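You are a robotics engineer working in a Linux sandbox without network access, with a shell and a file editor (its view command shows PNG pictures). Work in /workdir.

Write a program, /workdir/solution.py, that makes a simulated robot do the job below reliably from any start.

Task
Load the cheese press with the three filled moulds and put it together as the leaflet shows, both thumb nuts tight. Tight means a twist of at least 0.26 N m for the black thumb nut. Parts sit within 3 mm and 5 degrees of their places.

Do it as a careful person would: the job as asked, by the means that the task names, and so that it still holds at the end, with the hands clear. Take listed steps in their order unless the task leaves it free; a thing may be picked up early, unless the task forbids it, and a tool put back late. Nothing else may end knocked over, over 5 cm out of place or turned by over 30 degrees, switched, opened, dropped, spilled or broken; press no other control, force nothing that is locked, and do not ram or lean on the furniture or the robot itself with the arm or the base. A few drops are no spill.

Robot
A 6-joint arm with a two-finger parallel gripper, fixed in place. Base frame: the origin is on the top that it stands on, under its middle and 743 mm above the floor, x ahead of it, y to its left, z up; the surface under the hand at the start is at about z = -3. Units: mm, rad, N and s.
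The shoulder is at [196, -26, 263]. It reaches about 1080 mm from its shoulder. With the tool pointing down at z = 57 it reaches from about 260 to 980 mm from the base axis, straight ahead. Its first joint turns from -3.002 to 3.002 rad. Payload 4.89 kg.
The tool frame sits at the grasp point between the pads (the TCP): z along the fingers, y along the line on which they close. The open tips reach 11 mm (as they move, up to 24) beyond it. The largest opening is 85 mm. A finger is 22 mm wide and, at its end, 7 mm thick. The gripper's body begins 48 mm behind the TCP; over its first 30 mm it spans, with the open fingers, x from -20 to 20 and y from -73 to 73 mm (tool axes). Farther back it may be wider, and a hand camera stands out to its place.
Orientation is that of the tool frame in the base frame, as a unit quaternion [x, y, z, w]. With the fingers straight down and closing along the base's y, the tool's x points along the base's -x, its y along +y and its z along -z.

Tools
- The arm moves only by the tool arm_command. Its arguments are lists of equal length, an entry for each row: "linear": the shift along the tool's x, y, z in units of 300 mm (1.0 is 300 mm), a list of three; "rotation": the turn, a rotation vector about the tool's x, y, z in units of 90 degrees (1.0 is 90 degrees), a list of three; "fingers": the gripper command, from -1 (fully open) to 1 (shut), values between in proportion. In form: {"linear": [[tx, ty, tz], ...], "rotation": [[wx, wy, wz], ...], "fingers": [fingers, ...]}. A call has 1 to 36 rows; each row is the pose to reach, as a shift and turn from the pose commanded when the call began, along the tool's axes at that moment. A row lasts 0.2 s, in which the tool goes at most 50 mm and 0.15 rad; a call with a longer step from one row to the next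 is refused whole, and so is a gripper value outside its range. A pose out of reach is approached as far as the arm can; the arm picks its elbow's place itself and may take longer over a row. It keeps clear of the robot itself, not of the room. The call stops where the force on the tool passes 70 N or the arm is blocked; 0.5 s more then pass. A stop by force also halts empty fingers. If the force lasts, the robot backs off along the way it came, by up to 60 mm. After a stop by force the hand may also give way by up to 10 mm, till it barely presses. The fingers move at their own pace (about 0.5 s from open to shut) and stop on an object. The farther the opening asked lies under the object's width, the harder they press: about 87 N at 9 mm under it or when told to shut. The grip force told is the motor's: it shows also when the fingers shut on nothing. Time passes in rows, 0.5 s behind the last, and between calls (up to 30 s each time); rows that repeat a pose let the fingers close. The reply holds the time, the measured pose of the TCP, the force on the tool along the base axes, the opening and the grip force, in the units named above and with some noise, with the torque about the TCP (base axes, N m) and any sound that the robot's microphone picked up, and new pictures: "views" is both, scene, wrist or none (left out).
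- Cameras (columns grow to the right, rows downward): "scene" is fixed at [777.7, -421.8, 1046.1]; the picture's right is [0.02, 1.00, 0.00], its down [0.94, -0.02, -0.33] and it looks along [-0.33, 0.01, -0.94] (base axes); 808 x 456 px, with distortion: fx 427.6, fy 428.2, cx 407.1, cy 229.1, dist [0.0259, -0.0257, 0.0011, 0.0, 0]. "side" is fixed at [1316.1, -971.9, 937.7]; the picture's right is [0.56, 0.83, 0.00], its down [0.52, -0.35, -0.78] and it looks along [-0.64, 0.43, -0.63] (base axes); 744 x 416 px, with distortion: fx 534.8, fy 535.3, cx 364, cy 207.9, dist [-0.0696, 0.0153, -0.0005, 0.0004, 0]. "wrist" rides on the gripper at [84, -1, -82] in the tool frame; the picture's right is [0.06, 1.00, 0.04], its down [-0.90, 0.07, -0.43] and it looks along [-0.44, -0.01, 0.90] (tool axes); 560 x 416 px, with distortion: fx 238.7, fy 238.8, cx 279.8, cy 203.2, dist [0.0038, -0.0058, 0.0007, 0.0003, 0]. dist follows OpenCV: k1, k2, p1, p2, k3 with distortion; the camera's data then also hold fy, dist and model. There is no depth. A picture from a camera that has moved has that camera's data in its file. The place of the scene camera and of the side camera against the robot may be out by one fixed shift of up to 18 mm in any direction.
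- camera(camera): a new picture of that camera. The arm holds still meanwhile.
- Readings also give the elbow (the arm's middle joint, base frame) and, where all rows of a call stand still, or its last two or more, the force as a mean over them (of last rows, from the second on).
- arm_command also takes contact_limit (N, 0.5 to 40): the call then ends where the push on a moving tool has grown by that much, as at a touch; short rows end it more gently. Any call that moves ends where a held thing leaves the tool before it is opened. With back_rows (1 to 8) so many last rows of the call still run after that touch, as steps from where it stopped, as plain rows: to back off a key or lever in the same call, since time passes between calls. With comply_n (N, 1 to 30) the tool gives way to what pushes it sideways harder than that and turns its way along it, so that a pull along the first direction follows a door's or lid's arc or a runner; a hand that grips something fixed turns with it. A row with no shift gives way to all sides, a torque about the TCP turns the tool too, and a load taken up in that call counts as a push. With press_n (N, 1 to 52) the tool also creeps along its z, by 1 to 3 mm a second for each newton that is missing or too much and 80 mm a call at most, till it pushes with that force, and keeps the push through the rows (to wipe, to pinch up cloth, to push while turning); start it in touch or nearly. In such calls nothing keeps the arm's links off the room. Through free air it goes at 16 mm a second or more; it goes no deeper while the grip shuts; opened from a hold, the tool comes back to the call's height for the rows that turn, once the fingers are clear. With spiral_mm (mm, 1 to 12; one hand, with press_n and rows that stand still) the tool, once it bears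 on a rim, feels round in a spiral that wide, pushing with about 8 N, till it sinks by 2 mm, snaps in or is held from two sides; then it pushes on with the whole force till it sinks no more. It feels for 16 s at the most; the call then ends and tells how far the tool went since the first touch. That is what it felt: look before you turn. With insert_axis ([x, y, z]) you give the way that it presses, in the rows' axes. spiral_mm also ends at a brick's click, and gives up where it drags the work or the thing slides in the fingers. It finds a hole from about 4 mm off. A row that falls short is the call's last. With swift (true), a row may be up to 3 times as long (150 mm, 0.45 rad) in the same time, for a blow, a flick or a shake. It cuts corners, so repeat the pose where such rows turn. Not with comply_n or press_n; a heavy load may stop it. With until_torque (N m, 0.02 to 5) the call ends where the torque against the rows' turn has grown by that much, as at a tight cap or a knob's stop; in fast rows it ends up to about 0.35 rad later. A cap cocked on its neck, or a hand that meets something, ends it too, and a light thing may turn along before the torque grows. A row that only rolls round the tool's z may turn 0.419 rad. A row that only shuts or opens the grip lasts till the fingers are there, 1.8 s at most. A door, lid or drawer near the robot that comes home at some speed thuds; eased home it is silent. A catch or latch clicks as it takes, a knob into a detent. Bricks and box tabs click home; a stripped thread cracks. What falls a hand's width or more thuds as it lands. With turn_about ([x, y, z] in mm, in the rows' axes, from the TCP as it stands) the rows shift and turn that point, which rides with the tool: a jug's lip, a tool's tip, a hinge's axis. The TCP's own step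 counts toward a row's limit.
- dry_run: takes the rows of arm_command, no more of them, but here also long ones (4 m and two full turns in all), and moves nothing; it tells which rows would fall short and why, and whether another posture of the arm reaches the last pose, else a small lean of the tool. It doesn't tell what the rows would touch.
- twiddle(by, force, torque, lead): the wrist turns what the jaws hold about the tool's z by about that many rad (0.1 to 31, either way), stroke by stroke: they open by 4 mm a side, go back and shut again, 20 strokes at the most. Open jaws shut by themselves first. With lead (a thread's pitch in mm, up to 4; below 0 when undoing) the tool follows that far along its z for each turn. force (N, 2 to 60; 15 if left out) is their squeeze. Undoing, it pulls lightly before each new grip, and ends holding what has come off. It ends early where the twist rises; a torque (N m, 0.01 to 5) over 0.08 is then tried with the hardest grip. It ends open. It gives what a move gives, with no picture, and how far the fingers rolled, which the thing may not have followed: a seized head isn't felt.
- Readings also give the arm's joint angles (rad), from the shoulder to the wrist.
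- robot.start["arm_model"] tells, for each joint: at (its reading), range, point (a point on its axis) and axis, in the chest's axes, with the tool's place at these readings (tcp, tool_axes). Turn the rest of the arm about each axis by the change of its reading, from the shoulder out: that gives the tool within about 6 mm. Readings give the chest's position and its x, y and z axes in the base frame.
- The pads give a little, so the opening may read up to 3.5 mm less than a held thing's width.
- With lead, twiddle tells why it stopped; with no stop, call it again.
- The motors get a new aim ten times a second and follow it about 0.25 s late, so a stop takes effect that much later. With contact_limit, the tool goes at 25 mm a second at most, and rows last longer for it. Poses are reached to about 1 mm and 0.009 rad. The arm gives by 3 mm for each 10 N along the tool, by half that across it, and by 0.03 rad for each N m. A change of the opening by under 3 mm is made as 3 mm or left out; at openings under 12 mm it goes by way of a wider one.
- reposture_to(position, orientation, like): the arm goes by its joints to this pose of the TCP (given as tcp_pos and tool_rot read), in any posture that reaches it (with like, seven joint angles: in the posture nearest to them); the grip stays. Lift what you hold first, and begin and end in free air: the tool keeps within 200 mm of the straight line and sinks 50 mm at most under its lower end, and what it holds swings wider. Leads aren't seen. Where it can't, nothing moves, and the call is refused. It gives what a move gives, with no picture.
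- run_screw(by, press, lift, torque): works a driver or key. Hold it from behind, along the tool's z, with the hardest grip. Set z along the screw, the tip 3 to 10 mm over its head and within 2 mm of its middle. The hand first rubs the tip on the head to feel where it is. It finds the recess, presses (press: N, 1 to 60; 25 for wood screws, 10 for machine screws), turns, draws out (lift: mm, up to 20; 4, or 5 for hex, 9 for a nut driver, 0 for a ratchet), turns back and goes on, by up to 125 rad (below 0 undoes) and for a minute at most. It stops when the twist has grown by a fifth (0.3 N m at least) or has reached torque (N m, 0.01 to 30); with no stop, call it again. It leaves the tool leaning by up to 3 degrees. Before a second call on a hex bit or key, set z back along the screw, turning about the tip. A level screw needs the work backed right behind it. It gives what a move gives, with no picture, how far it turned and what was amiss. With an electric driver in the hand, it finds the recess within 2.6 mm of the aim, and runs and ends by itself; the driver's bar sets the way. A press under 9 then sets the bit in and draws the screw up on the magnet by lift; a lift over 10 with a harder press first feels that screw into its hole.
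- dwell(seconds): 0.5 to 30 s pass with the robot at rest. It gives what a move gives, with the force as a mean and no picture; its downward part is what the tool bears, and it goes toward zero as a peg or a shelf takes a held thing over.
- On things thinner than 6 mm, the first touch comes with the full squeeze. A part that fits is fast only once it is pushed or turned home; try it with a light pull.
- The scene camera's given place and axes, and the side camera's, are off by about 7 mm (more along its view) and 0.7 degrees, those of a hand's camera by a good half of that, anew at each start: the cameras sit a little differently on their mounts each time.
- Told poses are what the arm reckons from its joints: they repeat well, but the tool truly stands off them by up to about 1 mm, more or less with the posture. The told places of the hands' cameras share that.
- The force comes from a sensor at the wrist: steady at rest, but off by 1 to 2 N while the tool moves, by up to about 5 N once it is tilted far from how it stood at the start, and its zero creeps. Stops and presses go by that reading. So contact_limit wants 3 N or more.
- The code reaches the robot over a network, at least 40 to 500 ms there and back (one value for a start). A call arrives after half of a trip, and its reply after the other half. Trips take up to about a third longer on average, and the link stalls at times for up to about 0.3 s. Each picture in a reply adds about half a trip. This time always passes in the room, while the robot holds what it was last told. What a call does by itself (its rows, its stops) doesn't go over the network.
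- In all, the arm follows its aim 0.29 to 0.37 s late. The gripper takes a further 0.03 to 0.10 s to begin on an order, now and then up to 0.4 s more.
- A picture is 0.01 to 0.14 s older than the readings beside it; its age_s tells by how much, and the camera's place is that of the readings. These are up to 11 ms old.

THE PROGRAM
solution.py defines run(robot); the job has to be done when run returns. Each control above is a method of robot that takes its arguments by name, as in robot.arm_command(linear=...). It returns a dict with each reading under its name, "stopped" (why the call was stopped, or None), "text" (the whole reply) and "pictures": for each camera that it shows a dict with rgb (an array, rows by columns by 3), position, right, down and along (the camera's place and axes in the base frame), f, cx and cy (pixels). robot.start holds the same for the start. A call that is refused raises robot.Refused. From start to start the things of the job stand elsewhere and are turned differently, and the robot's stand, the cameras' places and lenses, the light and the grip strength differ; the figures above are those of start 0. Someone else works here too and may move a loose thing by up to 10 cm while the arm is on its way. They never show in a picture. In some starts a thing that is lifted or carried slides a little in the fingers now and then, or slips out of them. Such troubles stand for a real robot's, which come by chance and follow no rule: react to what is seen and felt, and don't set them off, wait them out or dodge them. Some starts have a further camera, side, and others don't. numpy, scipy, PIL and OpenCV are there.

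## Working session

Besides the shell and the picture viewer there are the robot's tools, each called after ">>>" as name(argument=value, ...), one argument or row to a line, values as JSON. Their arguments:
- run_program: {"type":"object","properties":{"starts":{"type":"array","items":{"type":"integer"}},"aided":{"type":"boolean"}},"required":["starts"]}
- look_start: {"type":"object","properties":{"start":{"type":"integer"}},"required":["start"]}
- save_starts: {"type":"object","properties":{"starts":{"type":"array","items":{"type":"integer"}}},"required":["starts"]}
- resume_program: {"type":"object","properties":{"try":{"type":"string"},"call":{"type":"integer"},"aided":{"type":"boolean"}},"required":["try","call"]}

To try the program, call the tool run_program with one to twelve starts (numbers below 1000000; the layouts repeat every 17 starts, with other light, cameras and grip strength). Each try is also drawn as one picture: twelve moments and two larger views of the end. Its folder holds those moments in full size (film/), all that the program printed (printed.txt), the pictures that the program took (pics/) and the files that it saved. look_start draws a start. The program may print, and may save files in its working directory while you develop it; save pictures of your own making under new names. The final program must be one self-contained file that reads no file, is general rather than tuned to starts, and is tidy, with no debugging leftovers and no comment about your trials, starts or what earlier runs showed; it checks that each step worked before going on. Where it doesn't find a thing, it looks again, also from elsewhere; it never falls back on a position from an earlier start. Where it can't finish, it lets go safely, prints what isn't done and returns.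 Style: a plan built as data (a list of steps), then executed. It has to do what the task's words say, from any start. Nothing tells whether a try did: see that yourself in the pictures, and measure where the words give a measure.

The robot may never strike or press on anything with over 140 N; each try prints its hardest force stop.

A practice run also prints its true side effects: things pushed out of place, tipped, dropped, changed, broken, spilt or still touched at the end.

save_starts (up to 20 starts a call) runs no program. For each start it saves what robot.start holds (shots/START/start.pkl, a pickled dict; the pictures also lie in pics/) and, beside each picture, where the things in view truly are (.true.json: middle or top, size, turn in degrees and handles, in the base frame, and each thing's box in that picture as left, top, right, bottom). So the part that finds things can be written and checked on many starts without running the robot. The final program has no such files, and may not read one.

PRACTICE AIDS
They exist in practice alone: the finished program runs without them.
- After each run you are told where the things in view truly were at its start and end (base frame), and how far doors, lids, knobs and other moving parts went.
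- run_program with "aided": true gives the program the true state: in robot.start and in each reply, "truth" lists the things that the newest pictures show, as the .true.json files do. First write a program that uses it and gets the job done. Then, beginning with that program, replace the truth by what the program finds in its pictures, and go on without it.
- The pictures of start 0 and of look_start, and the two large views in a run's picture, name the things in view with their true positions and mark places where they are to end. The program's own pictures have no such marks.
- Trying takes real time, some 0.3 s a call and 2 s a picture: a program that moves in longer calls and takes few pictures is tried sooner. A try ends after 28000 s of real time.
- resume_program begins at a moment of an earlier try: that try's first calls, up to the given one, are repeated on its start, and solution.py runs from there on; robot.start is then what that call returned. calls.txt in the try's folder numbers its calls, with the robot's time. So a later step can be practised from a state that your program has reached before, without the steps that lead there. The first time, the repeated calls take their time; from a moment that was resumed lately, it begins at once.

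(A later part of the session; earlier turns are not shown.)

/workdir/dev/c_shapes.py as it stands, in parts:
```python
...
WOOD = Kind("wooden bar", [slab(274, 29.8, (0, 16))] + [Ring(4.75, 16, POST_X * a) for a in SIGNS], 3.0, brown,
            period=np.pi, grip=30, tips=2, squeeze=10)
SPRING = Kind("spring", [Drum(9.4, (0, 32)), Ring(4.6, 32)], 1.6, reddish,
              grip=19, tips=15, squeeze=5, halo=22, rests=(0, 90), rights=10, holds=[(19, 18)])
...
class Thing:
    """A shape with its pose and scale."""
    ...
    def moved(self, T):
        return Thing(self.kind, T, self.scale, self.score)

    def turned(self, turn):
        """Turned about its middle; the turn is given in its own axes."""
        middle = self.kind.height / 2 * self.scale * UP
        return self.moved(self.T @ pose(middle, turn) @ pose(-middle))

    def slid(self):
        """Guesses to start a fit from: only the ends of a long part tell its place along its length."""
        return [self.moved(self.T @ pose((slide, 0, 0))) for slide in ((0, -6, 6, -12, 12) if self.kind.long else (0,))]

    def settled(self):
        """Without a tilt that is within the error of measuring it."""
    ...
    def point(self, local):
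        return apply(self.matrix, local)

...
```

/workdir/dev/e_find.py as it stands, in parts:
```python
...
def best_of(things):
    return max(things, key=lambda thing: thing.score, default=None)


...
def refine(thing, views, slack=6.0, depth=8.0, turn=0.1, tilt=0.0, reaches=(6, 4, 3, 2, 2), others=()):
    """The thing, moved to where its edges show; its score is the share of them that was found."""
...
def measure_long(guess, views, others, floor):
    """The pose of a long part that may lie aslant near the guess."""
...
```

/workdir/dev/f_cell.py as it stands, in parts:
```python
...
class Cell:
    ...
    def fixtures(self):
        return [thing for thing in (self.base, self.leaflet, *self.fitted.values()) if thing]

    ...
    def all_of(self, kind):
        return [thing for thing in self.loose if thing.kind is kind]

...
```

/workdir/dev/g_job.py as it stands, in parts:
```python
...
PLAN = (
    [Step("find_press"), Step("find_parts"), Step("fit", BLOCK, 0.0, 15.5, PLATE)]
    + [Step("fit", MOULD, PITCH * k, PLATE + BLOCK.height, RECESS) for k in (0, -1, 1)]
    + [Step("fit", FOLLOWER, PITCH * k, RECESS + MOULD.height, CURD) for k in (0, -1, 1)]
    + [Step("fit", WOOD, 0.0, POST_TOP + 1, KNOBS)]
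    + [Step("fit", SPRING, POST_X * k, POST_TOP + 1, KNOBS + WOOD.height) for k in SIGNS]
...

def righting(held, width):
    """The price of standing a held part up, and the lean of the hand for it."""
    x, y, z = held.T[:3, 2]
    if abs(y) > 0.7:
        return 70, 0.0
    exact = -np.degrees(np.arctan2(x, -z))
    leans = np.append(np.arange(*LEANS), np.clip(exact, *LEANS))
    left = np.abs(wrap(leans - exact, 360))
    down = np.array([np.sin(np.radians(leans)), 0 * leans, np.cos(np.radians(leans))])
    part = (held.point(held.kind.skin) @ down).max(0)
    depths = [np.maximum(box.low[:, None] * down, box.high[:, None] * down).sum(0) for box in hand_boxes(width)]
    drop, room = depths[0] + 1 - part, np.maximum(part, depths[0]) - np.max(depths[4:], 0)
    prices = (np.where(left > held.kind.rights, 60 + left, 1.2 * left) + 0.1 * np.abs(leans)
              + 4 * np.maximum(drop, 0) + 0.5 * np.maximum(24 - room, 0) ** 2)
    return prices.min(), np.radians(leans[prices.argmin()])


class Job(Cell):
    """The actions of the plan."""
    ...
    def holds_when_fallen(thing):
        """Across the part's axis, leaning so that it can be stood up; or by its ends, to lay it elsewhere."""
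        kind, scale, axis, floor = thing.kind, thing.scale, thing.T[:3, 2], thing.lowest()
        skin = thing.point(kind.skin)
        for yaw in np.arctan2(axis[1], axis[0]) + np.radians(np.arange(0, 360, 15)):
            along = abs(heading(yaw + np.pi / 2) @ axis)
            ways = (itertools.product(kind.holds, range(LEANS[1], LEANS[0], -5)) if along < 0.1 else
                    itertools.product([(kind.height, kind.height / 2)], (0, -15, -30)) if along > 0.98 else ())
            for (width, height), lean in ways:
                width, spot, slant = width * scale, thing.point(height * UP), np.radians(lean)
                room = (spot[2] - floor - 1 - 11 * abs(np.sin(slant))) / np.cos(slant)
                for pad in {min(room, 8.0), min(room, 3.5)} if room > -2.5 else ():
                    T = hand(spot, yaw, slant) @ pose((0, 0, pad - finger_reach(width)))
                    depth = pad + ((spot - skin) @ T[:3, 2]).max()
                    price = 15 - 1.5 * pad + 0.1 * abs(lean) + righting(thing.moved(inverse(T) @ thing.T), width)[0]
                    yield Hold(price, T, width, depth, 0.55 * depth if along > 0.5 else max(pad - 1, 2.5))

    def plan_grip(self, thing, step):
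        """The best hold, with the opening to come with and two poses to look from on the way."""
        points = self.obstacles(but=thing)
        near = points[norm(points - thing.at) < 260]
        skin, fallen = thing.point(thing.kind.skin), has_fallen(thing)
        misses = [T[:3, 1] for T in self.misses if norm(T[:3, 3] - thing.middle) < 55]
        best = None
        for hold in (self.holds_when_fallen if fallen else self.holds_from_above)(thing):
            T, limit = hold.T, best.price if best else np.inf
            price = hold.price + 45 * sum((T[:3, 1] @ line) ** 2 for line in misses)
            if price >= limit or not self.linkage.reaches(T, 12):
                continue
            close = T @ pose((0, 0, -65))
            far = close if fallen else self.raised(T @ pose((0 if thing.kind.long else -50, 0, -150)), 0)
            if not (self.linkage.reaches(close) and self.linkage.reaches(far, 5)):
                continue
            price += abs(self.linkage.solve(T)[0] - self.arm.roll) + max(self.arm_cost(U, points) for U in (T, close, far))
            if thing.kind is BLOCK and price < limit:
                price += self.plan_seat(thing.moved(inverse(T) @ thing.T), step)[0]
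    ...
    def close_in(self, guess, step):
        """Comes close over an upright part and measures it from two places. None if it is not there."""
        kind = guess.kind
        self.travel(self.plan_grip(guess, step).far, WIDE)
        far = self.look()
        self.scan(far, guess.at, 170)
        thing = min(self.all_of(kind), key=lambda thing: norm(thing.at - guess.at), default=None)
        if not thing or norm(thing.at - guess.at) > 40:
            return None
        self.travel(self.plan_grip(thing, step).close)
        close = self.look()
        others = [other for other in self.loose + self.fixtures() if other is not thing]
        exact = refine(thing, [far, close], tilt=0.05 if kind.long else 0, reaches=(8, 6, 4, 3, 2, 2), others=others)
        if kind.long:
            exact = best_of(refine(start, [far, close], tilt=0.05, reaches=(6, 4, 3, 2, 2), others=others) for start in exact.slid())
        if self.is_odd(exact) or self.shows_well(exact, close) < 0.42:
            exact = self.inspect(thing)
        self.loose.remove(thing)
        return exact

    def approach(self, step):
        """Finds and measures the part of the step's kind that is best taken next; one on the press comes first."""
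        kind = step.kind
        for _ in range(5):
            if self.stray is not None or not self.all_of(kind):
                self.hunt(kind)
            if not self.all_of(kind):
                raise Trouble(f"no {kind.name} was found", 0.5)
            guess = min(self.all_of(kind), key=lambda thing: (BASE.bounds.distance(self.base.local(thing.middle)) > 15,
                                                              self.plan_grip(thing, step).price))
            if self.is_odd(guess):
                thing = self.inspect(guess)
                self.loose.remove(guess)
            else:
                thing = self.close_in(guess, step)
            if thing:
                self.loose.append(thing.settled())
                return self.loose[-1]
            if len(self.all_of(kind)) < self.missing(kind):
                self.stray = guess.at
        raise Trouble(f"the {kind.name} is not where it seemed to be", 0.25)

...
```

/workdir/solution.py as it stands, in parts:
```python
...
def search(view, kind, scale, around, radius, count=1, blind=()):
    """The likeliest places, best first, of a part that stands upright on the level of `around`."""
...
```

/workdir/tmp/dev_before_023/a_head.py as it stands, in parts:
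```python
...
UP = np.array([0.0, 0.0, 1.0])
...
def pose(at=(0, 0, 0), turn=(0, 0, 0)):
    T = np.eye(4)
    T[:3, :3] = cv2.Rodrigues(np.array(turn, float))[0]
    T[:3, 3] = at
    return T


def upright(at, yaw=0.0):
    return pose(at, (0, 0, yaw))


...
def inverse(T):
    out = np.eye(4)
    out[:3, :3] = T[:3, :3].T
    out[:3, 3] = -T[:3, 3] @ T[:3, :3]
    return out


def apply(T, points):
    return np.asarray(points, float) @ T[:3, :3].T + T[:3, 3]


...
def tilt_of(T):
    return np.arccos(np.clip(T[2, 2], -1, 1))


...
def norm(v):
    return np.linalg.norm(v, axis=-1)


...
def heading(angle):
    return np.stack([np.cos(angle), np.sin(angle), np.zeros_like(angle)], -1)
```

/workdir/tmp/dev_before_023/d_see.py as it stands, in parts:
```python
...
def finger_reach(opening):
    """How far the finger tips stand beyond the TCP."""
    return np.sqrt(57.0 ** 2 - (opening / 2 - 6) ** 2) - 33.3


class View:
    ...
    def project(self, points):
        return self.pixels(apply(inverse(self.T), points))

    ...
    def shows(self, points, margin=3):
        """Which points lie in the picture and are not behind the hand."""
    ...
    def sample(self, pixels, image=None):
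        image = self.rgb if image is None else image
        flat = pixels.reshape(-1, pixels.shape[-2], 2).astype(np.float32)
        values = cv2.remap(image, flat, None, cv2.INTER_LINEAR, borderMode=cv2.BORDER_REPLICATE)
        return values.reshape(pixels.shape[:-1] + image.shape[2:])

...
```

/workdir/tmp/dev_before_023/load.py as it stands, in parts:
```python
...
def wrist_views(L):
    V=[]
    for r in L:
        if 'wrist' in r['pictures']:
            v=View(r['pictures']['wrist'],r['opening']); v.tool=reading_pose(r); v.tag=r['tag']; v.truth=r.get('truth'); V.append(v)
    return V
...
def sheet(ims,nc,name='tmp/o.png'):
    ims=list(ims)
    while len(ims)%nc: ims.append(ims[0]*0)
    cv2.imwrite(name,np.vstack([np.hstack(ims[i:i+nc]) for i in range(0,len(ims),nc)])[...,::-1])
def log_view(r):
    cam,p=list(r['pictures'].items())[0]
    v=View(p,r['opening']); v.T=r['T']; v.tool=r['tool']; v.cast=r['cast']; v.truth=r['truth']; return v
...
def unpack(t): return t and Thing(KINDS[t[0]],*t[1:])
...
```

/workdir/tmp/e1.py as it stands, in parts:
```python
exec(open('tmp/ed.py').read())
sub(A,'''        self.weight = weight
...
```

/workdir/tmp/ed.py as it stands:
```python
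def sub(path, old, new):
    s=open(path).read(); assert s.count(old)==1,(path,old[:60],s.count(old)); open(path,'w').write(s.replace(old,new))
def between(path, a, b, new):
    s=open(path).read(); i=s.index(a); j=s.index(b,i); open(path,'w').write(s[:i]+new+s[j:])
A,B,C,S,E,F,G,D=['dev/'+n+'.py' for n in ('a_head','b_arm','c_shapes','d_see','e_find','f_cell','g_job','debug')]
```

View /workdir/tmp/o.png

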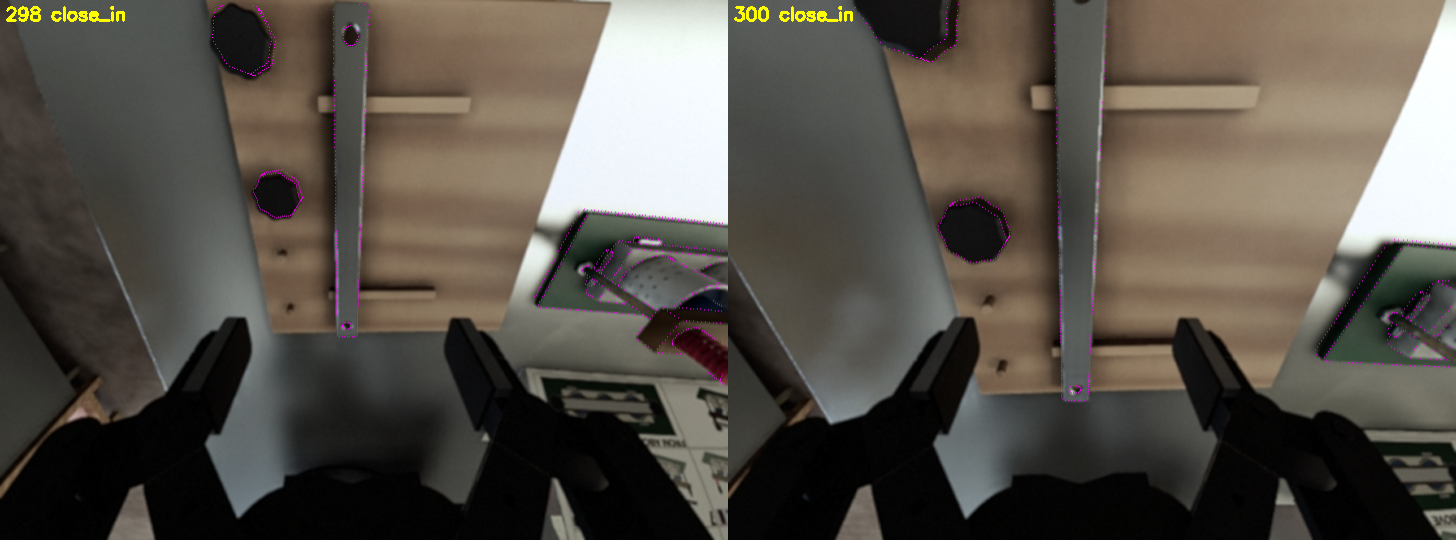

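```bash
cd /workdir && python3 - <<'E'
exec(open('tmp/ed.py').read())
sub(G,'''            exact = best_of(refine(start, [far, close], tilt=0.05, reaches=(6, 4, 3, 2, 2), others=others) for start in exact.slid())
''','''            rival = best_of(refine(start, [far, close], tilt=0.05, others=others) for start in exact.slid())
            exact = rival if rival.score > exact.score + 0.04 else exact
''')
sub(G,'''            if thing:
                self.loose.append(thing.settled())
''','''            if thing and kind is SPRING and thing.T[2, 2] < 0.3:
                thing = min(thing, thing.turned((np.pi, 0, 0)), key=lambda either_end: self.plan_grip(either_end, step).price)
            if thing:
                self.loose.append(thing.settled())
''')
sub(G,'''            for (width, height), lean in ways:
                width, spot, slant = width * scale, thing.point(height * UP), np.radians(lean)
''','''            for ((width, height), lean), aside in itertools.product(ways, (0, -7, 7)):
                width, spot, slant = width * scale, thing.point(height * UP) + aside * heading(yaw), np.radians(lean)
''')
sub(G,'''                    price = 15 - 1.5 * pad + 0.1 * abs(lean) + righting(thing.moved(inverse(T) @ thing.T), width)[0]
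''','''                    price = 15 - 1.5 * pad + 0.1 * abs(lean) + 4 * abs(aside)
                    price += righting(thing.moved(inverse(T) @ thing.T), width)[0]
''')
sub(G,'''        misses = [T[:3, 1] for T in self.misses if norm(T[:3, 3] - thing.middle) < 55]
''','''        misses = [T for T in self.misses if norm(T[:3, 3] - thing.middle) < 55]
''')
sub(G,'''            price = hold.price + 45 * sum((T[:3, 1] @ line) ** 2 for line in misses)
''','''            price = hold.price + 35 * sum(likeness_of_holds(T, miss) for miss in misses)
''')
sub(G,'''def righting(held, width):''','''def likeness_of_holds(A, B):
    """Up to 1 for fingers that close along the same line, and up to 1 more for the same lean and spot."""
    return (A[:3, 1] @ B[:3, 1]) ** 2 * (1 + np.exp(-(norm((A - B)[:3, 2]) / 0.4) ** 2 - (norm((A - B)[:3, 3]) / 8) ** 2))


def righting(held, width):''')
E
cat > tmp/t_spring.py <<'E'
exec(open('dev/load.py').read())
np.set_printoptions(suppress=True,precision=1)
class R: pass
def job_at(run,n,start):
    L=pickle.load(open(f'runs/{run}/log.pkl','rb')); r=min(L,key=lambda r:abs(r['n']-n))
    rb=R(); rb.start=pickle.load(open(start,'rb')); j=Job(rb)
    j.base=unpack(r['base']); j.leaflet=unpack(r['leaflet']); j.loose=[unpack(t) for t in r['loose']]
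    j.fitted={(unpack(t).kind,i):unpack(t) for i,t in enumerate(r['fitted'])}
    return j,L
if __name__=='__main__':
    j,L=job_at('023_start57',335,sorted(glob.glob('shots/*/start.pkl'))[0])
    th=j.all_of(SPRING)[0]; j.loose.remove(th); step=PLAN[11]
    for k in range(4):
        t0=time.time(); gs=[j.plan_grip(t,step) for t in (th,th.turned((np.pi,0,0)))]
        for g in gs: print(k,round(g.price,1),'lean',round(np.degrees(-np.arcsin(g.T[2,0]))),g.T[:3,3],'tip',apply(g.T,(0,0,finger_reach(g.width))),'w',round(g.width),g.opening.round(),round(time.time()-t0,1))
        j.misses.append(min(gs,key=lambda g:g.price).T)
    j,L=job_at('023_start42',369,sorted(glob.glob('shots/*/start.pkl'))[0])
    for ns,mid,yaw in (((345,347,349,351),(529.1,-205.5,14.5),171.3),((363,365,367,369),(536.1,-169.5,14.5),169.5),((371,373,375,377),(534.3,-165.9,40.5),169.5)):
        views=[log_view(r) for r in L if r['n'] in ns]
        g=Thing(WOOD,upright(mid,np.radians(yaw))@pose(turn=(np.pi/2,0,0)),j.base.scale)
        t0=time.time(); t=measure_long(g,views,j.fixtures()+j.loose,j.base.at[2]); print(len(views),t.at,np.degrees(tilt_of(t.T)).round(),t.score,time.time()-t0)
E
python3 tmp/t_spring.py
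```

```text
0 63.5 lean 35 [ 428.7 -186.    25.3] tip [ 429.6 -172.5    6. ] w 18 36.0 0.2
0 26.0 lean 35 [ 430.2 -164.3   25.3] tip [ 429.3 -177.8    6. ] w 18 36.0 0.2
1 122.5 lean 35 [ 428.7 -186.    25.3] tip [ 429.6 -172.5    6. ] w 18 25.0 0.4
1 95.3 lean -55 [ 430.8 -155.8   22.2] tip [ 429.5 -175.1    8.7] w 18 25.0 0.4
2 157.5 lean 35 [ 428.7 -186.    25.3] tip [ 429.6 -172.5    6. ] w 18 25.0 0.5
2 151.4 lean 25 [ 429.9 -168.3   25.7] tip [ 429.2 -178.3    4.3] w 18 25.0 0.5
3 179.5 lean 0 [ 429.2 -178.7   22.6] tip [ 429.2 -178.7   -0.4] w 30 42.0 0.5
3 179.5 lean 0 [ 429.2 -178.7   22.6] tip [ 429.2 -178.7   -0.4] w 30 42.0 0.5
4 [ 535.2 -184.1    4.5] 2.0 0.7239556337859334 9.657182216644287
4 [ 535.5 -184.1    4.2] 1.0 0.7508945460557666 8.825956106185913
4 [ 535.5 -177.8   17.5] 43.0 0.4786734828878857 9.209183692932129
```

```bash
cd /workdir && cat build.sh && ./build.sh final && wc solution.py && python3 - <<'E'
import ast,re,collections
s=open('solution.py').read(); t=ast.parse(s)
words=collections.Counter(re.findall(r'[A-Za-z_]\w*',s))
defs=set()
for n in ast.walk(t):
    if isinstance(n,(ast.FunctionDef,ast.ClassDef)): defs.add(n.name)
    if isinstance(n,ast.Name) and isinstance(n.ctx,ast.Store): defs.add(n.id)
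    if isinstance(n,ast.Attribute) and isinstance(n.ctx,ast.Store): defs.add(n.attr)
    if isinstance(n,ast.alias): defs.add(n.asname or n.name)
print('once:',[d for d in defs if words[d]<2])
for f in ast.walk(t):
    if isinstance(f,ast.FunctionDef):
        st={n.id for n in ast.walk(f) if isinstance(n,ast.Name) and isinstance(n.ctx,ast.Store)}|{a.arg for a in f.args.args}
        ld={n.id for n in ast.walk(f) if isinstance(n,ast.Name) and isinstance(n.ctx,ast.Load)}
        u=st-ld-{'_','self'}
        if u: print(f.name,u)
L=s.split('\n'); print(collections.Counter(len(l)//10*10 for l in L if len(l)>=110))
print([ (i+1,l.strip()[:90]) for i,l in enumerate(L) if '#' in l])
print([ (i+1) for i,l in enumerate(L) if re.search(r'open\(|pickle|truth|print\(',l)])
E
sed -n 1,204p dev/c_shapes.py
```

```text
#!/bin/bash
cd /workdir; cat dev/[a-z]_*.py > solution.py; [ "$1" = final ] || cat dev/debug.py >> solution.py; python3 -m py_compile solution.py
 2002 12192 99689 solution.py
once: ['__call__']
cream {'light'}
bluish {'light'}
brown {'light'}
outline {'spacing', 'eye'}
outline {'spacing', 'eye'}
hides {'eye'}
skin {'spacing'}
edges {'spacing'}
Counter({110: 64, 120: 36, 130: 5})
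[(31, '# ----------------------------------------------------------------------------------------'), (94, '# ----------------------------------------------------------------------------------------'), (257, '# --------------------------------------------------------------------------------------- '), (529, '# --------------------------------------------------------------------------------------- '), (966, '# ------------------------------------------------------------------------------- the work'), (987, '# Pictures'), (1119, '# Room'), (1208, '# The press'), (1354, '# -------------------------------------------------------------------------------------- t'), (1356, "# x: the place along the base; entry, seat: the heights of a part's underside where it mee"), (1377, '# depth: how far the finger tips go down beside the part; slack: by how much they may fall'), (1417, '# Taking a part'), (1705, '# Seating it'), (1833, '# The thumb nuts')]
[2000, 2002]

# --------------------------------------------------------------------------------------- shapes

class Box:
    def __init__(self, x, y, z):
        self.low, self.high = np.sort(np.array([x, y, z], float), axis=1).T

    def edges(self, spacing):
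        for k in range(3):
            count = max(2, int((self.high[k] - self.low[k]) / spacing))
            share = (np.arange(count) + 1) / (count + 1)
            i, j = (k + 1) % 3, (k + 2) % 3
            for a, b in itertools.product((self.low, self.high), repeat=2):
                points = np.empty((count, 3))
                points[:, i], points[:, j] = a[i], b[j]
                points[:, k] = self.low[k] + share * (self.high[k] - self.low[k])
                yield points, np.tile(np.eye(3)[k], (count, 1))

    def outline(self, eye, spacing):
        return ()

    def hides(self, eye, points):
        way = points - eye + 1e-9
        a, b = (self.low + 0.05 - eye) / way, (self.high - 0.05 - eye) / way
        enter, leave = np.minimum(a, b).max(-1), np.maximum(a, b).min(-1)
        return (enter < leave) & (enter < 1) & (leave > 0)

    def distance(self, points):
        out = np.maximum(self.low - points, points - self.high)
        return norm(np.maximum(out, 0)) + np.minimum(out.max(-1), 0)

    def skin(self, spacing):
        axes = [np.linspace(a, b, 2 + int((b - a) / spacing)) for a, b in zip(self.low, self.high)]
        points = np.stack(np.meshgrid(*axes), -1).reshape(-1, 3)
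        return points[self.distance(points) > -1e-6]


class Ring:
    """The rim of a hole or a recess."""

    def __init__(self, radius, z, x=0.0):
        self.radius, self.z, self.middle = radius, np.atleast_1d(z), np.array([x, 0.0, 0.0])

    def edges(self, spacing):
        count = max(20, int(2 * np.pi * self.radius / spacing))
        angle = np.arange(count) * 2 * np.pi / count
        for z in self.z:
            yield self.middle + z * UP + self.radius * heading(angle), heading(angle + np.pi / 2)

    def outline(self, eye, spacing):
        return ()

    def hides(self, eye, points):
        return np.zeros(len(points), bool)

    def skin(self, spacing):
        return np.zeros((0, 3))


class Drum(Ring):
    """A cylinder along z."""

    def widest(self, angle):
        return angle

    def outline(self, eye, spacing):
        x, y = (eye - self.middle)[:2]
        if np.hypot(x, y) > 1.1 * self.radius:
            z = np.linspace(*self.z, 4 + int(np.ptp(self.z) / spacing))[1:-1]
            for sign in (-1, 1):
                angle = self.widest(np.arctan2(y, x) + sign * np.arccos(self.radius / np.hypot(x, y)))
                yield self.middle + self.radius * heading(angle) + z[:, None] * UP, np.tile(UP, (len(z), 1))

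    def hides(self, eye, points, inset=0.05):
        start, way = eye - self.middle, points - eye + 1e-9
        a, b = (way[:, :2] ** 2).sum(1), way[:, :2] @ start[:2]
        root = np.sqrt(np.maximum(b * b - a * (start[:2] @ start[:2] - (self.radius - inset) ** 2), 0))
        low, high = (self.z[0] + 0.05 - eye[2]) / way[:, 2], (self.z[1] - 0.05 - eye[2]) / way[:, 2]
        enter = np.maximum((-b - root) / a, np.minimum(low, high))
        leave = np.minimum((-b + root) / a, np.maximum(low, high))
        return (enter < leave) & (enter < 1) & (leave > 0)

    def skin(self, spacing):
        count = 4 * int(np.ceil(1.6 * self.radius / spacing + 0.5))
        ring = self.middle + self.radius * heading(np.arange(count) * 2 * np.pi / count)
        return np.vstack([ring + z * UP for z in np.linspace(*self.z, 2 + int(np.ptp(self.z) / spacing))])


class Star(Drum):
    """A knob with eight lobes, one of them on x."""

    def __init__(self, radius, flats, z):
        super().__init__(radius, z)
        self.depth = radius - flats

    def edges(self, spacing):
        angle = (np.arange(64) + 0.5) * np.pi / 32
        rim = (self.radius - self.depth * np.abs(np.sin(4 * angle)))[:, None] * heading(angle)
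        for z in self.z:
            yield rim + z * UP, unit(np.roll(rim, -1, 0) - np.roll(rim, 1, 0))

    def widest(self, angle):
        return angle - wrap(angle, np.pi / 4)

    def hides(self, eye, points):
        return super().hides(eye, points, self.depth + 0.05)


class Shape:
    """A thing at scale 1, made of simple solids."""

    def __init__(self, name, solids, spacing):
        self.name, self.solids, self.spacing = name, solids, spacing
        self.lines = [line for solid in solids for line in solid.edges(spacing)]
        self.skin = np.vstack([solid.skin(2 * spacing) for solid in solids])
        self.bounds = Box(*zip(self.skin.min(0), self.skin.max(0)))
        self.length, self.width, self.height = self.bounds.high - self.bounds.low

    def hides(self, eye, points):
        return np.any([solid.hides(eye, points) for solid in self.solids], 0)

    def edges(self, eye):
        """Points, directions and line numbers of the edges that can be seen from the eye."""
        lines = self.lines + [line for solid in self.solids for line in solid.outline(eye, self.spacing)]
        points, along = (np.vstack(column) for column in zip(*lines))
        number = np.repeat(np.arange(len(lines)), [len(line[0]) for line in lines])
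        seen = ~self.hides(eye, points)
        return points[seen], along[seen], number[seen]

    def contour(self, eye):
        """Points on the shape's contour as seen from the eye, and the outward direction at each."""
        points, along, _ = self.edges(eye)
        out = np.cross(along, unit(points - eye))
        left, right = (self.hides(eye, 2 * (points + 2.2 * sign * unit(out)) - eye) for sign in SIGNS)
        return points[left != right], np.where(left[:, None], out, -out)[left != right]


def slab(length, width, z, x=0.0, y=0.0):
    return Box((x - length / 2, x + length / 2), (y - width / 2, y + width / 2), z)


def ramp(x, zero, one):
    return np.clip((x - zero) / (one - zero), 0, 1)


class Kind(Shape):
    """A kind of part.

    colour, side_colour: how well tones (red, blue, light) suit its top and its other faces; period: the
    turn after which it looks the same (0: round); grip: its width between the pads; tips: the height on
    it that the finger tips go down to; squeeze: how far under its width the fingers are sent; halo: the
    radius at which its colour has to be gone. For a part that has fallen, rests: the tilts (degrees) at
    which it can lie; rights: the tilt from which it still drops upright; holds: widths and heights to
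    take it by.
    """

    def __init__(self, name, solids, spacing, colour, side_colour=None, period=0.0, grip=0.0, tips=0.0, squeeze=0.0,
                 halo=0.0, rests=(0,), rights=0, holds=()):
        super().__init__(name, solids, spacing)
        self.colour, self.side_colour, self.period = colour, side_colour or colour, period
        self.grip, self.tips, self.squeeze, self.halo = grip, tips, squeeze, halo
        self.rests, self.rights, self.holds = rests, rights, holds
        self.long = period == np.pi
        self.face = solids[0].high[2] if self.long else self.height


def green(red, blue, light):
    return ramp(np.maximum(red, blue), -0.02, -0.1) * ramp(light, 20, 35)


def white(red, blue, light):
    return ramp(np.hypot(red, blue), 0.22, 0.12) * ramp(light, 70, 120)


def pale(red, blue, light):
    return ramp(np.hypot(red, blue), 0.45, 0.3) * ramp(light, 45, 75)


def cream(red, blue, light):
    return ramp(blue, -0.04, -0.12) * ramp(abs(red - 0.06), 0.2, 0.11)


def bluish(red, blue, light):
    return ramp(blue - red, 0.15, 0.32) * ramp(blue, 0.03, 0.1)


def brown(red, blue, light):
    return ramp(red, 0.1, 0.28) * ramp(blue, -0.03, -0.12)


def reddish(red, blue, light):
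    return np.maximum(ramp((red + 0.8 * blue) * np.sqrt(light), 2.6, 4.4) * ramp(red, 0.2, 0.35), ramp(red, 0.45, 0.65))


def grey(red, blue, light):
    return ramp(np.hypot(red, blue), 0.3, 0.16) * ramp(light, 20, 40)


def black(red, blue, light):
    return ramp(np.hypot(red, blue), 0.4, 0.22) * 1.2 * np.log(270 / (light + 10))


PLATE, POST_X, POST_TOP, PITCH = 10.0, 122.0, 164.0, 68.0
SIGNS = (-1, 1)
```

```bash
cd /workdir && sed -n '1,/^class Fit/p' dev/d_see.py; sed -n '1,/^def search_long/p' dev/e_find.py
```

```text
# --------------------------------------------------------------------------------------- seeing

def hand_boxes(opening):
    """The fingers, their links, the gripper's body and the camera, in the tool frame."""
    half = opening / 2
    tip = finger_reach(opening)
    sizes = [(11, half, half + 7.5, 20, 0), (11, half, half + 14, 38, 20), (19, max(half - 14, 0), half + 31, 62, 38)]
    return [Box((-x, x), (sign * inner, sign * outer), (tip - back, tip - front))
            for x, inner, outer, back, front in sizes for sign in SIGNS] + [
        Box((-20, 20), (-55 - 0.43 * half, 55 + 0.43 * half), (-100, tip - 62)),
        Box((-55, 40), (-42, 42), (-150, -78)), Box((40, 104), (-20, 20), (-125, -72))]


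def finger_reach(opening):
    """How far the finger tips stand beyond the TCP."""
    return np.sqrt(57.0 ** 2 - (opening / 2 - 6) ** 2) - 33.3


class View:
    """A picture and the place it was taken from."""

    def __init__(self, picture, opening=None):
        self.rgb = cv2.GaussianBlur(picture["rgb"].astype(np.float32), (0, 0), 0.7)
        self.told = np.eye(4)
        self.told[:3] = np.transpose([picture[key] for key in ("right", "down", "along", "position")])
        self.told = pose(self.told[:3, 3], turn_of(self.told))
        self.T = self.told
        self.tool = None
        self.opening = opening
        self.focal = np.array([picture["f"], picture.get("fy", picture["f"])])
        self.centre = np.array([picture["cx"], picture["cy"]])
        self.dist = np.array(picture.get("dist", np.zeros(5)), float)
        self.cast = np.zeros(2)

    def tones(self):
        """Red and blue against green, free of the camera's colour cast, and the brightness."""
        log = np.log(self.rgb + 8)
        return log[..., 0] - log[..., 1] - self.cast[0], log[..., 2] - log[..., 1] - self.cast[1], self.rgb.mean(-1)

    def colour_cast(self, around):
        """The commonest tone around a point, which is that of the steel table."""
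        points = grid(around, 330, 6).reshape(-1, 3)
        tones = self.sample(self.project(points), np.dstack(self.tones()).astype(np.float32))[self.shows(points)]
        tones = tones[(tones[:, 2] > 45) & (tones[:, 2] < 235), :2] + self.cast
        cast = np.zeros(2)
        for width in (0.15, 0.1, 0.06, 0.04, 0.04):
            weight = np.exp(-0.5 * (norm(tones - cast) / width) ** 2)
            cast = weight @ tones / (weight.sum() + 1e-9)
        return cast

    def pixels(self, local):
        """Where points, given in the camera's frame, show."""
        xy = np.clip(local[..., :2] / np.maximum(local[..., 2:], 1e-3), -1.7, 1.7)
        x, y = xy[..., 0], xy[..., 1]
        k1, k2, p1, p2, k3 = self.dist
        r2 = x * x + y * y
        gain = 1 + r2 * (k1 + r2 * (k2 + r2 * k3))
        bent = np.stack([x * gain + 2 * p1 * x * y + p2 * (r2 + 2 * x * x),
                         y * gain + p1 * (r2 + 2 * y * y) + 2 * p2 * x * y], -1)
        corner = 1.15 * norm(self.centre / self.focal)
        return np.where(r2[..., None] < corner ** 2, bent, xy * 2) * self.focal + self.centre

    def project(self, points):
        return self.pixels(apply(inverse(self.T), points))

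    def rays(self, pixels):
        plain = (np.array(pixels, float).reshape(-1, 1, 2) - self.centre) / self.focal
        xy = cv2.undistortPoints(plain, np.eye(3), self.dist)[:, 0]
        return np.c_[xy, np.ones(len(xy))] @ self.T[:3, :3].T

    def middle(self):
        """Where the camera's axis meets the level of the robot's foot."""
        return self.T[:3, 3] - self.T[:3, 2] * self.T[2, 3] / self.T[2, 2]

    def shows(self, points, margin=3):
        """Which points lie in the picture and are not behind the hand."""
        pixels = self.project(points)
        size = np.array(self.rgb.shape[1::-1])
        good = np.all((pixels > margin) & (pixels < size - 1 - margin), -1)
        if self.tool is not None:
            to_tool = inverse(self.tool)
            eye, local = apply(to_tool, self.T[:3, 3]), apply(to_tool, points)
            for box in hand_boxes(self.opening)[:7]:
                good &= ~Box(*zip(box.low - 1.5, box.high + 1.5)).hides(eye, local)
        return good

    def sample(self, pixels, image=None):
        image = self.rgb if image is None else image
        flat = pixels.reshape(-1, pixels.shape[-2], 2).astype(np.float32)
        values = cv2.remap(image, flat, None, cv2.INTER_LINEAR, borderMode=cv2.BORDER_REPLICATE)
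        return values.reshape(pixels.shape[:-1] + image.shape[2:])

    def edges_near(self, pixels, normals, reach):
        """The offset along each normal to the likeliest edge, and that edge's contrast."""
        steps = np.arange(-np.ceil(2 * reach) - 2, np.ceil(2 * reach) + 3) / 2
        across = pixels[:, None] + steps[:, None] * normals[:, None]
        along = (normals[:, ::-1] * (1, -1))[:, None]
        profile = sum(self.sample(across + k * along) for k in (-1.2, 0, 1.2)) / 3
        slope = norm(profile[:, 2:] - profile[:, :-2])
        left, middle, right = slope[:, :-2], slope[:, 1:-1], slope[:, 2:]
        worth = middle * (middle >= left) * (middle > right) * np.exp(-(steps[2:-2] / reach) ** 2)
        pick = np.arange(len(pixels)), worth.argmax(1)
        fine = 0.25 * (right[pick] - left[pick]) / np.maximum(2 * middle[pick] - left[pick] - right[pick], 1e-6)
        found = worth[pick] > 0
        return np.where(found, steps[2:-2][pick[1]] + fine, reach), middle[pick] * found


class Match:
    """A shape's edges, paired with the edges next to them in one view."""

    def __init__(self, shape, view, to_camera, reach, others):
        self.view = view
        points, along, number = shape.edges(np.linalg.inv(to_camera)[:3, 3])
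        world = apply(view.T @ to_camera, points)
        seen = view.shows(world)
        for other in others:
            seen &= ~other.hides(view.T[:3, 3], world)
        self.points, along, self.number = points[seen], along[seen], number[seen]
        self.pixels = view.pixels(apply(to_camera, self.points))
        run = view.pixels(apply(to_camera, self.points + along * 0.5)) - self.pixels
        self.normals = unit(run)[:, ::-1] * (1, -1)
        self.offset = self.contrast = self.share = np.zeros(len(self.points))
        if len(self.points):
            self.offset, self.contrast = view.edges_near(self.pixels, self.normals, reach)
            gap = self.pixels[:, None] - self.pixels
            crowded = ((self.number[:, None] != self.number) & (norm(gap) < 4 + shape.spacing * norm(run)[:, None])
                       & (np.abs((gap * self.normals[:, None]).sum(-1)) < 3)).any(1)
            self.share = np.minimum(norm(run) * shape.spacing, 1) * np.where(crowded, 0.25, 1)
            self.share *= np.where((self.points[:, 2] < 0.01) & ((view.T @ to_camera)[2, 2] > 0.8), 0.3, 1)
        self.weight = self.share * self.contrast ** 2 / (self.contrast ** 2 + 8.0 ** 2)

    def errors(self, to_camera):
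        moved = self.view.pixels(apply(to_camera, self.points)) - self.pixels
        return (moved * self.normals).sum(1) - self.offset


class Fit:

def grid(middle, radius, step):
    ticks = np.arange(-int(radius / step), int(radius / step) + 1) * step
    return np.stack(np.meshgrid(ticks, ticks, [0.0]), -1)[:, :, 0] + middle


def best_of(things):
    return max(things, key=lambda thing: thing.score, default=None)


def face_pattern(kind):
    """The edges of a part's top face with angles and weights, and spots to weigh its colour at."""
    groups = {}
    for points, along in kind.lines:
        if np.all(np.abs(points[:, 2] - kind.face) < 0.01):
            way = int(abs(along[0, 0])) if np.ptp(along, axis=0).max() < 0.01 else "round"
            groups.setdefault(way, []).append(np.c_[points[:, :2], np.arctan2(along[:, 1], along[:, 0])])
    groups = {way: np.vstack(lines) for way, lines in groups.items()}
    weight = np.concatenate([np.full(len(rows), (0.5 if way == 0 else 1) / len(rows)) for way, rows in groups.items()])
    edges = np.vstack(list(groups.values()))
    half = edges[:, :2].max(0) * ((0.9, 0.7) if kind.long else 0.55)
    inside = np.stack(np.meshgrid(np.linspace(-1, 1, 25 if kind.long else 5), np.linspace(-1, 1, 5)), -1) * half
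    spots = inside.reshape(-1, 2)
    shares = np.full(len(spots), 1 / len(spots))
    if kind.halo:
        spots = np.vstack([spots, kind.halo * heading(np.arange(24) * np.pi / 12)[:, :2]])
        shares = np.r_[shares, np.full(24, -1 / 24)]
    return edges[:, :2], edges[:, 2], weight / weight.sum(), spots, shares


def search(view, kind, scale, around, radius, count=1, blind=()):
    """The likeliest places, best first, of a part that stands upright on the level of `around`."""
    top = np.asarray(around, float) + kind.face * scale * UP
    step = np.clip((view.T[2, 3] - top[2]) / view.focal[0], 1.8 if kind.long else 1.2, 2.2 if kind.long else 1.8)
    step *= 2 if kind is BASE else 1
    points = grid(top, radius + max(0.55 * kind.length, kind.halo) * scale, step)
    flat, size = points.reshape(-1, 3), points.shape[:2]
    seen = view.shows(flat)
    for thing in blind:
        seen[seen] = ~thing.hides(view.T[:3, 3], flat[seen])
    seen = seen.reshape(size).astype(np.float32)
    pixels = view.project(points)
    plan = view.sample(pixels)
    gx, gy = (cv2.Sobel(plan, -1, *order, scale=0.125) for order in ((1, 0), (0, 1)))
    gain = seen / ((gx * gx + gy * gy).sum(-1) + 6.0 ** 2)
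    bends = [cv2.GaussianBlur(part.sum(-1) * gain, (0, 0), 0.7) for part in (gy * gy - gx * gx, -2 * gx * gy)]
    tint = view.sample(pixels, kind.colour(*view.tones()).astype(np.float32)) * seen
    edges, angles, weight, inside, shares = face_pattern(kind)
    half = int(max(norm(edges).max(), kind.halo) * scale / step) + 2

    def gather(image, spots, values, yaw):
        kernel = np.zeros((2 * half + 1,) * 2, np.float32)
        cells = np.rint(spots @ upright((0, 0, 0), yaw)[:2, :2].T * scale / step).astype(int) + half
        np.add.at(kernel, (cells[:, 1], cells[:, 0]), values)
        return cv2.filter2D(image, -1, kernel, borderType=cv2.BORDER_CONSTANT)

    best, best_yaw = np.zeros(size, np.float32), np.zeros(size)
    for yaw in np.linspace(0, kind.period, 1 + int(kind.period * half / 2.2), endpoint=False):
        score = (gather(bends[0], edges, weight * np.cos(2 * (angles + yaw)), yaw)
                 + gather(bends[1], edges, weight * np.sin(2 * (angles + yaw)), yaw))
        score = np.maximum(score, 0) * np.minimum(1.25 * gather(tint, inside, shares, yaw), 1)
        best_yaw[score > best] = yaw
        best = np.maximum(best, score)
    best[norm(points - top) > radius] = 0
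    found = []
    while len(found) < count and best.max() > 0.1:
        cell = np.unravel_index(best.argmax(), size)
        found.append(Thing(kind, upright(points[cell] - kind.face * scale * UP, best_yaw[cell]), scale, best[cell]))
        best[norm(points - points[cell]) < 0.8 * kind.width * scale] = 0
    return found


def refine(thing, views, slack=6.0, depth=8.0, turn=0.1, tilt=0.0, reaches=(6, 4, 3, 2, 2), others=()):
    """The thing, moved to where its edges show; its score is the share of them that was found."""
    pivot = thing.point((0, 0, thing.kind.face))

    def trial(x):
        return thing.moved(pose(pivot + x[:3], thing.T[:3, :3] @ x[3:]) @ pose(-pivot) @ thing.T)

    spread = (slack, slack, depth, tilt, tilt, turn if thing.kind.period else 0)
    fit = Fit(thing.kind, views, lambda x, view: inverse(view.T) @ trial(x).matrix, spread, reaches, others)
    result = trial(fit.x)
    result.score = fit.support
    return result


def attitudes(kind, scale, middle, tilts, step=20):
    """The part around its middle, tipped by each of the tilts (degrees) toward all sides."""
    for tilt in np.radians(tilts):
        for yaw in np.linspace(0, 2 * np.pi, 1 + int(359 * np.sin(tilt) / step), endpoint=False):
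            yield Thing(kind, upright(middle, yaw) @ pose(turn=(tilt, 0, 0)) @ pose(-kind.height / 2 * scale * UP), scale)


class Likeness:
    """Tells how much a view looks like a round part in some attitude, to within about 3 mm."""

    def __init__(self, view, kind, near):
        self.view = view
        blur = max(1.3 * view.focal[0] / norm(near - view.T[:3, 3]), 0.6)
        smooth = cv2.GaussianBlur(view.rgb, (0, 0), blur - 0.3)
        gx, gy = (cv2.Sobel(smooth, -1, *order, scale=0.2 * blur) for order in ((1, 0), (0, 1)))
        gain = 1 / ((gx * gx + gy * gy).sum(-1) + 6.0 ** 2)
        maps = [(gx * gx - gy * gy).sum(-1) * gain, 2 * (gx * gy).sum(-1) * gain, kind.side_colour(*view.tones())]
        self.maps = cv2.GaussianBlur(np.dstack(maps).astype(np.float32), (0, 0), blur)

    def __call__(self, thing, middles):
        view, eye = self.view, self.view.T[:3, 3]
        points, out = thing.kind.contour(thing.local(eye))
        length = np.cumsum(norm(out))
        pick = np.searchsorted(length, np.linspace(0, length[-1], 36, endpoint=False))
        edge, inside, outside = (view.project(thing.point(points[pick] + by * unit(out[pick]))) for by in (0, -3.5, 4))
        angle = 2 * np.arctan2(*(outside - edge).T[::-1])
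        offsets = np.float32(np.vstack([edge, inside[::3], outside[::3]]) - view.project(thing.middle))
        nearer = np.float32((thing.middle - eye) @ view.T[:3, 2] / ((middles - eye) @ view.T[:3, 2]))
        values = view.sample(np.float32(view.project(middles))[:, None] + nearer[:, None, None] * offsets, self.maps)
        edges = (values[:, :36, 0] @ np.cos(angle) + values[:, :36, 1] @ np.sin(angle)) / 36
        tint = values[:, 36:48, 2].mean(1) - bool(thing.kind.halo) * values[:, 48:, 2].mean(1)
        return np.maximum(edges, 0) * np.clip(1.6 * tint, 0, 1)


def search_fallen(view, kind, scale, around, radius, count, blind=()):
    """The likeliest places, best first, of a round part that lies in any way on the level of `around`."""
    level = around + min(kind.height, kind.width) / 2 * scale * UP
    likeness = Likeness(view, kind, level)
    half = 3 * int(0.04 * (view.T[2, 3] - level[2]))
    found = []
    for tile in grid(level, radius + half, 2 * half).reshape(-1, 3):
        points = grid(tile, half, 3).reshape(-1, 3)
        points = points[(norm(points - level) < radius) & view.shows(points, 15)]
        for thing in blind:
            points = points[~thing.hides(view.T[:3, 3], points)]
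        if len(points):
            points = points[view.sample(view.project(points), likeness.maps)[:, 2] > 0.3]
        for thing in attitudes(kind, scale, points.mean(0), kind.rests) if len(points) else ():
            scores = likeness(thing, points)
            found.append(Thing(kind, shifted(thing.T, points[scores.argmax()] - thing.middle), scale, scores.max()))
    best = []
    for thing in sorted(found, key=lambda thing: -thing.score):
        if len(best) < count and thing.score > 0.12 and all(norm(thing.middle - other.middle) > 35 for other in best):
            best.append(thing)
    return best


def search_long(view, kind, scale, *where):
```

```bash
cd /workdir && cat > tmp/leaf2.py <<'E'
exec(open('dev/load.py').read())
ims=[]
for run in sorted(glob.glob('runs/023_*')):
    L=pickle.load(open(run+'/log.pkl','rb')); lf=unpack(L[-1]['leaflet'])
    X,Y=np.meshgrid(np.linspace(-200,200,520),np.linspace(289,2,370)); P=lf.point(np.dstack([X,Y,0*X]))
    best=None
    for r in L:
        if 'wrist' not in r['pictures']: continue
        v=log_view(r); q=P[::30,::30].reshape(-1,3); s=v.shows(q).mean()
        px=v.project(P[::30,::30]); ok=v.shows(q)
        a=cv2.contourArea(cv2.convexHull(px.reshape(-1,2)[ok].astype(np.float32))) if ok.sum()>3 else 0
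        sc=s**4*a
        if not best or sc>best[0]: best=(sc,v)
    v=best[1]; im=np.clip(v.sample(v.project(P)),0,255).astype(np.uint8).copy(); cv2.putText(im,run[-2:],(5,20),0,.7,(255,0,0),2); ims.append(im); del L
sheet(ims,3)
E
python3 tmp/leaf2.py
```

```text
(no output)
```

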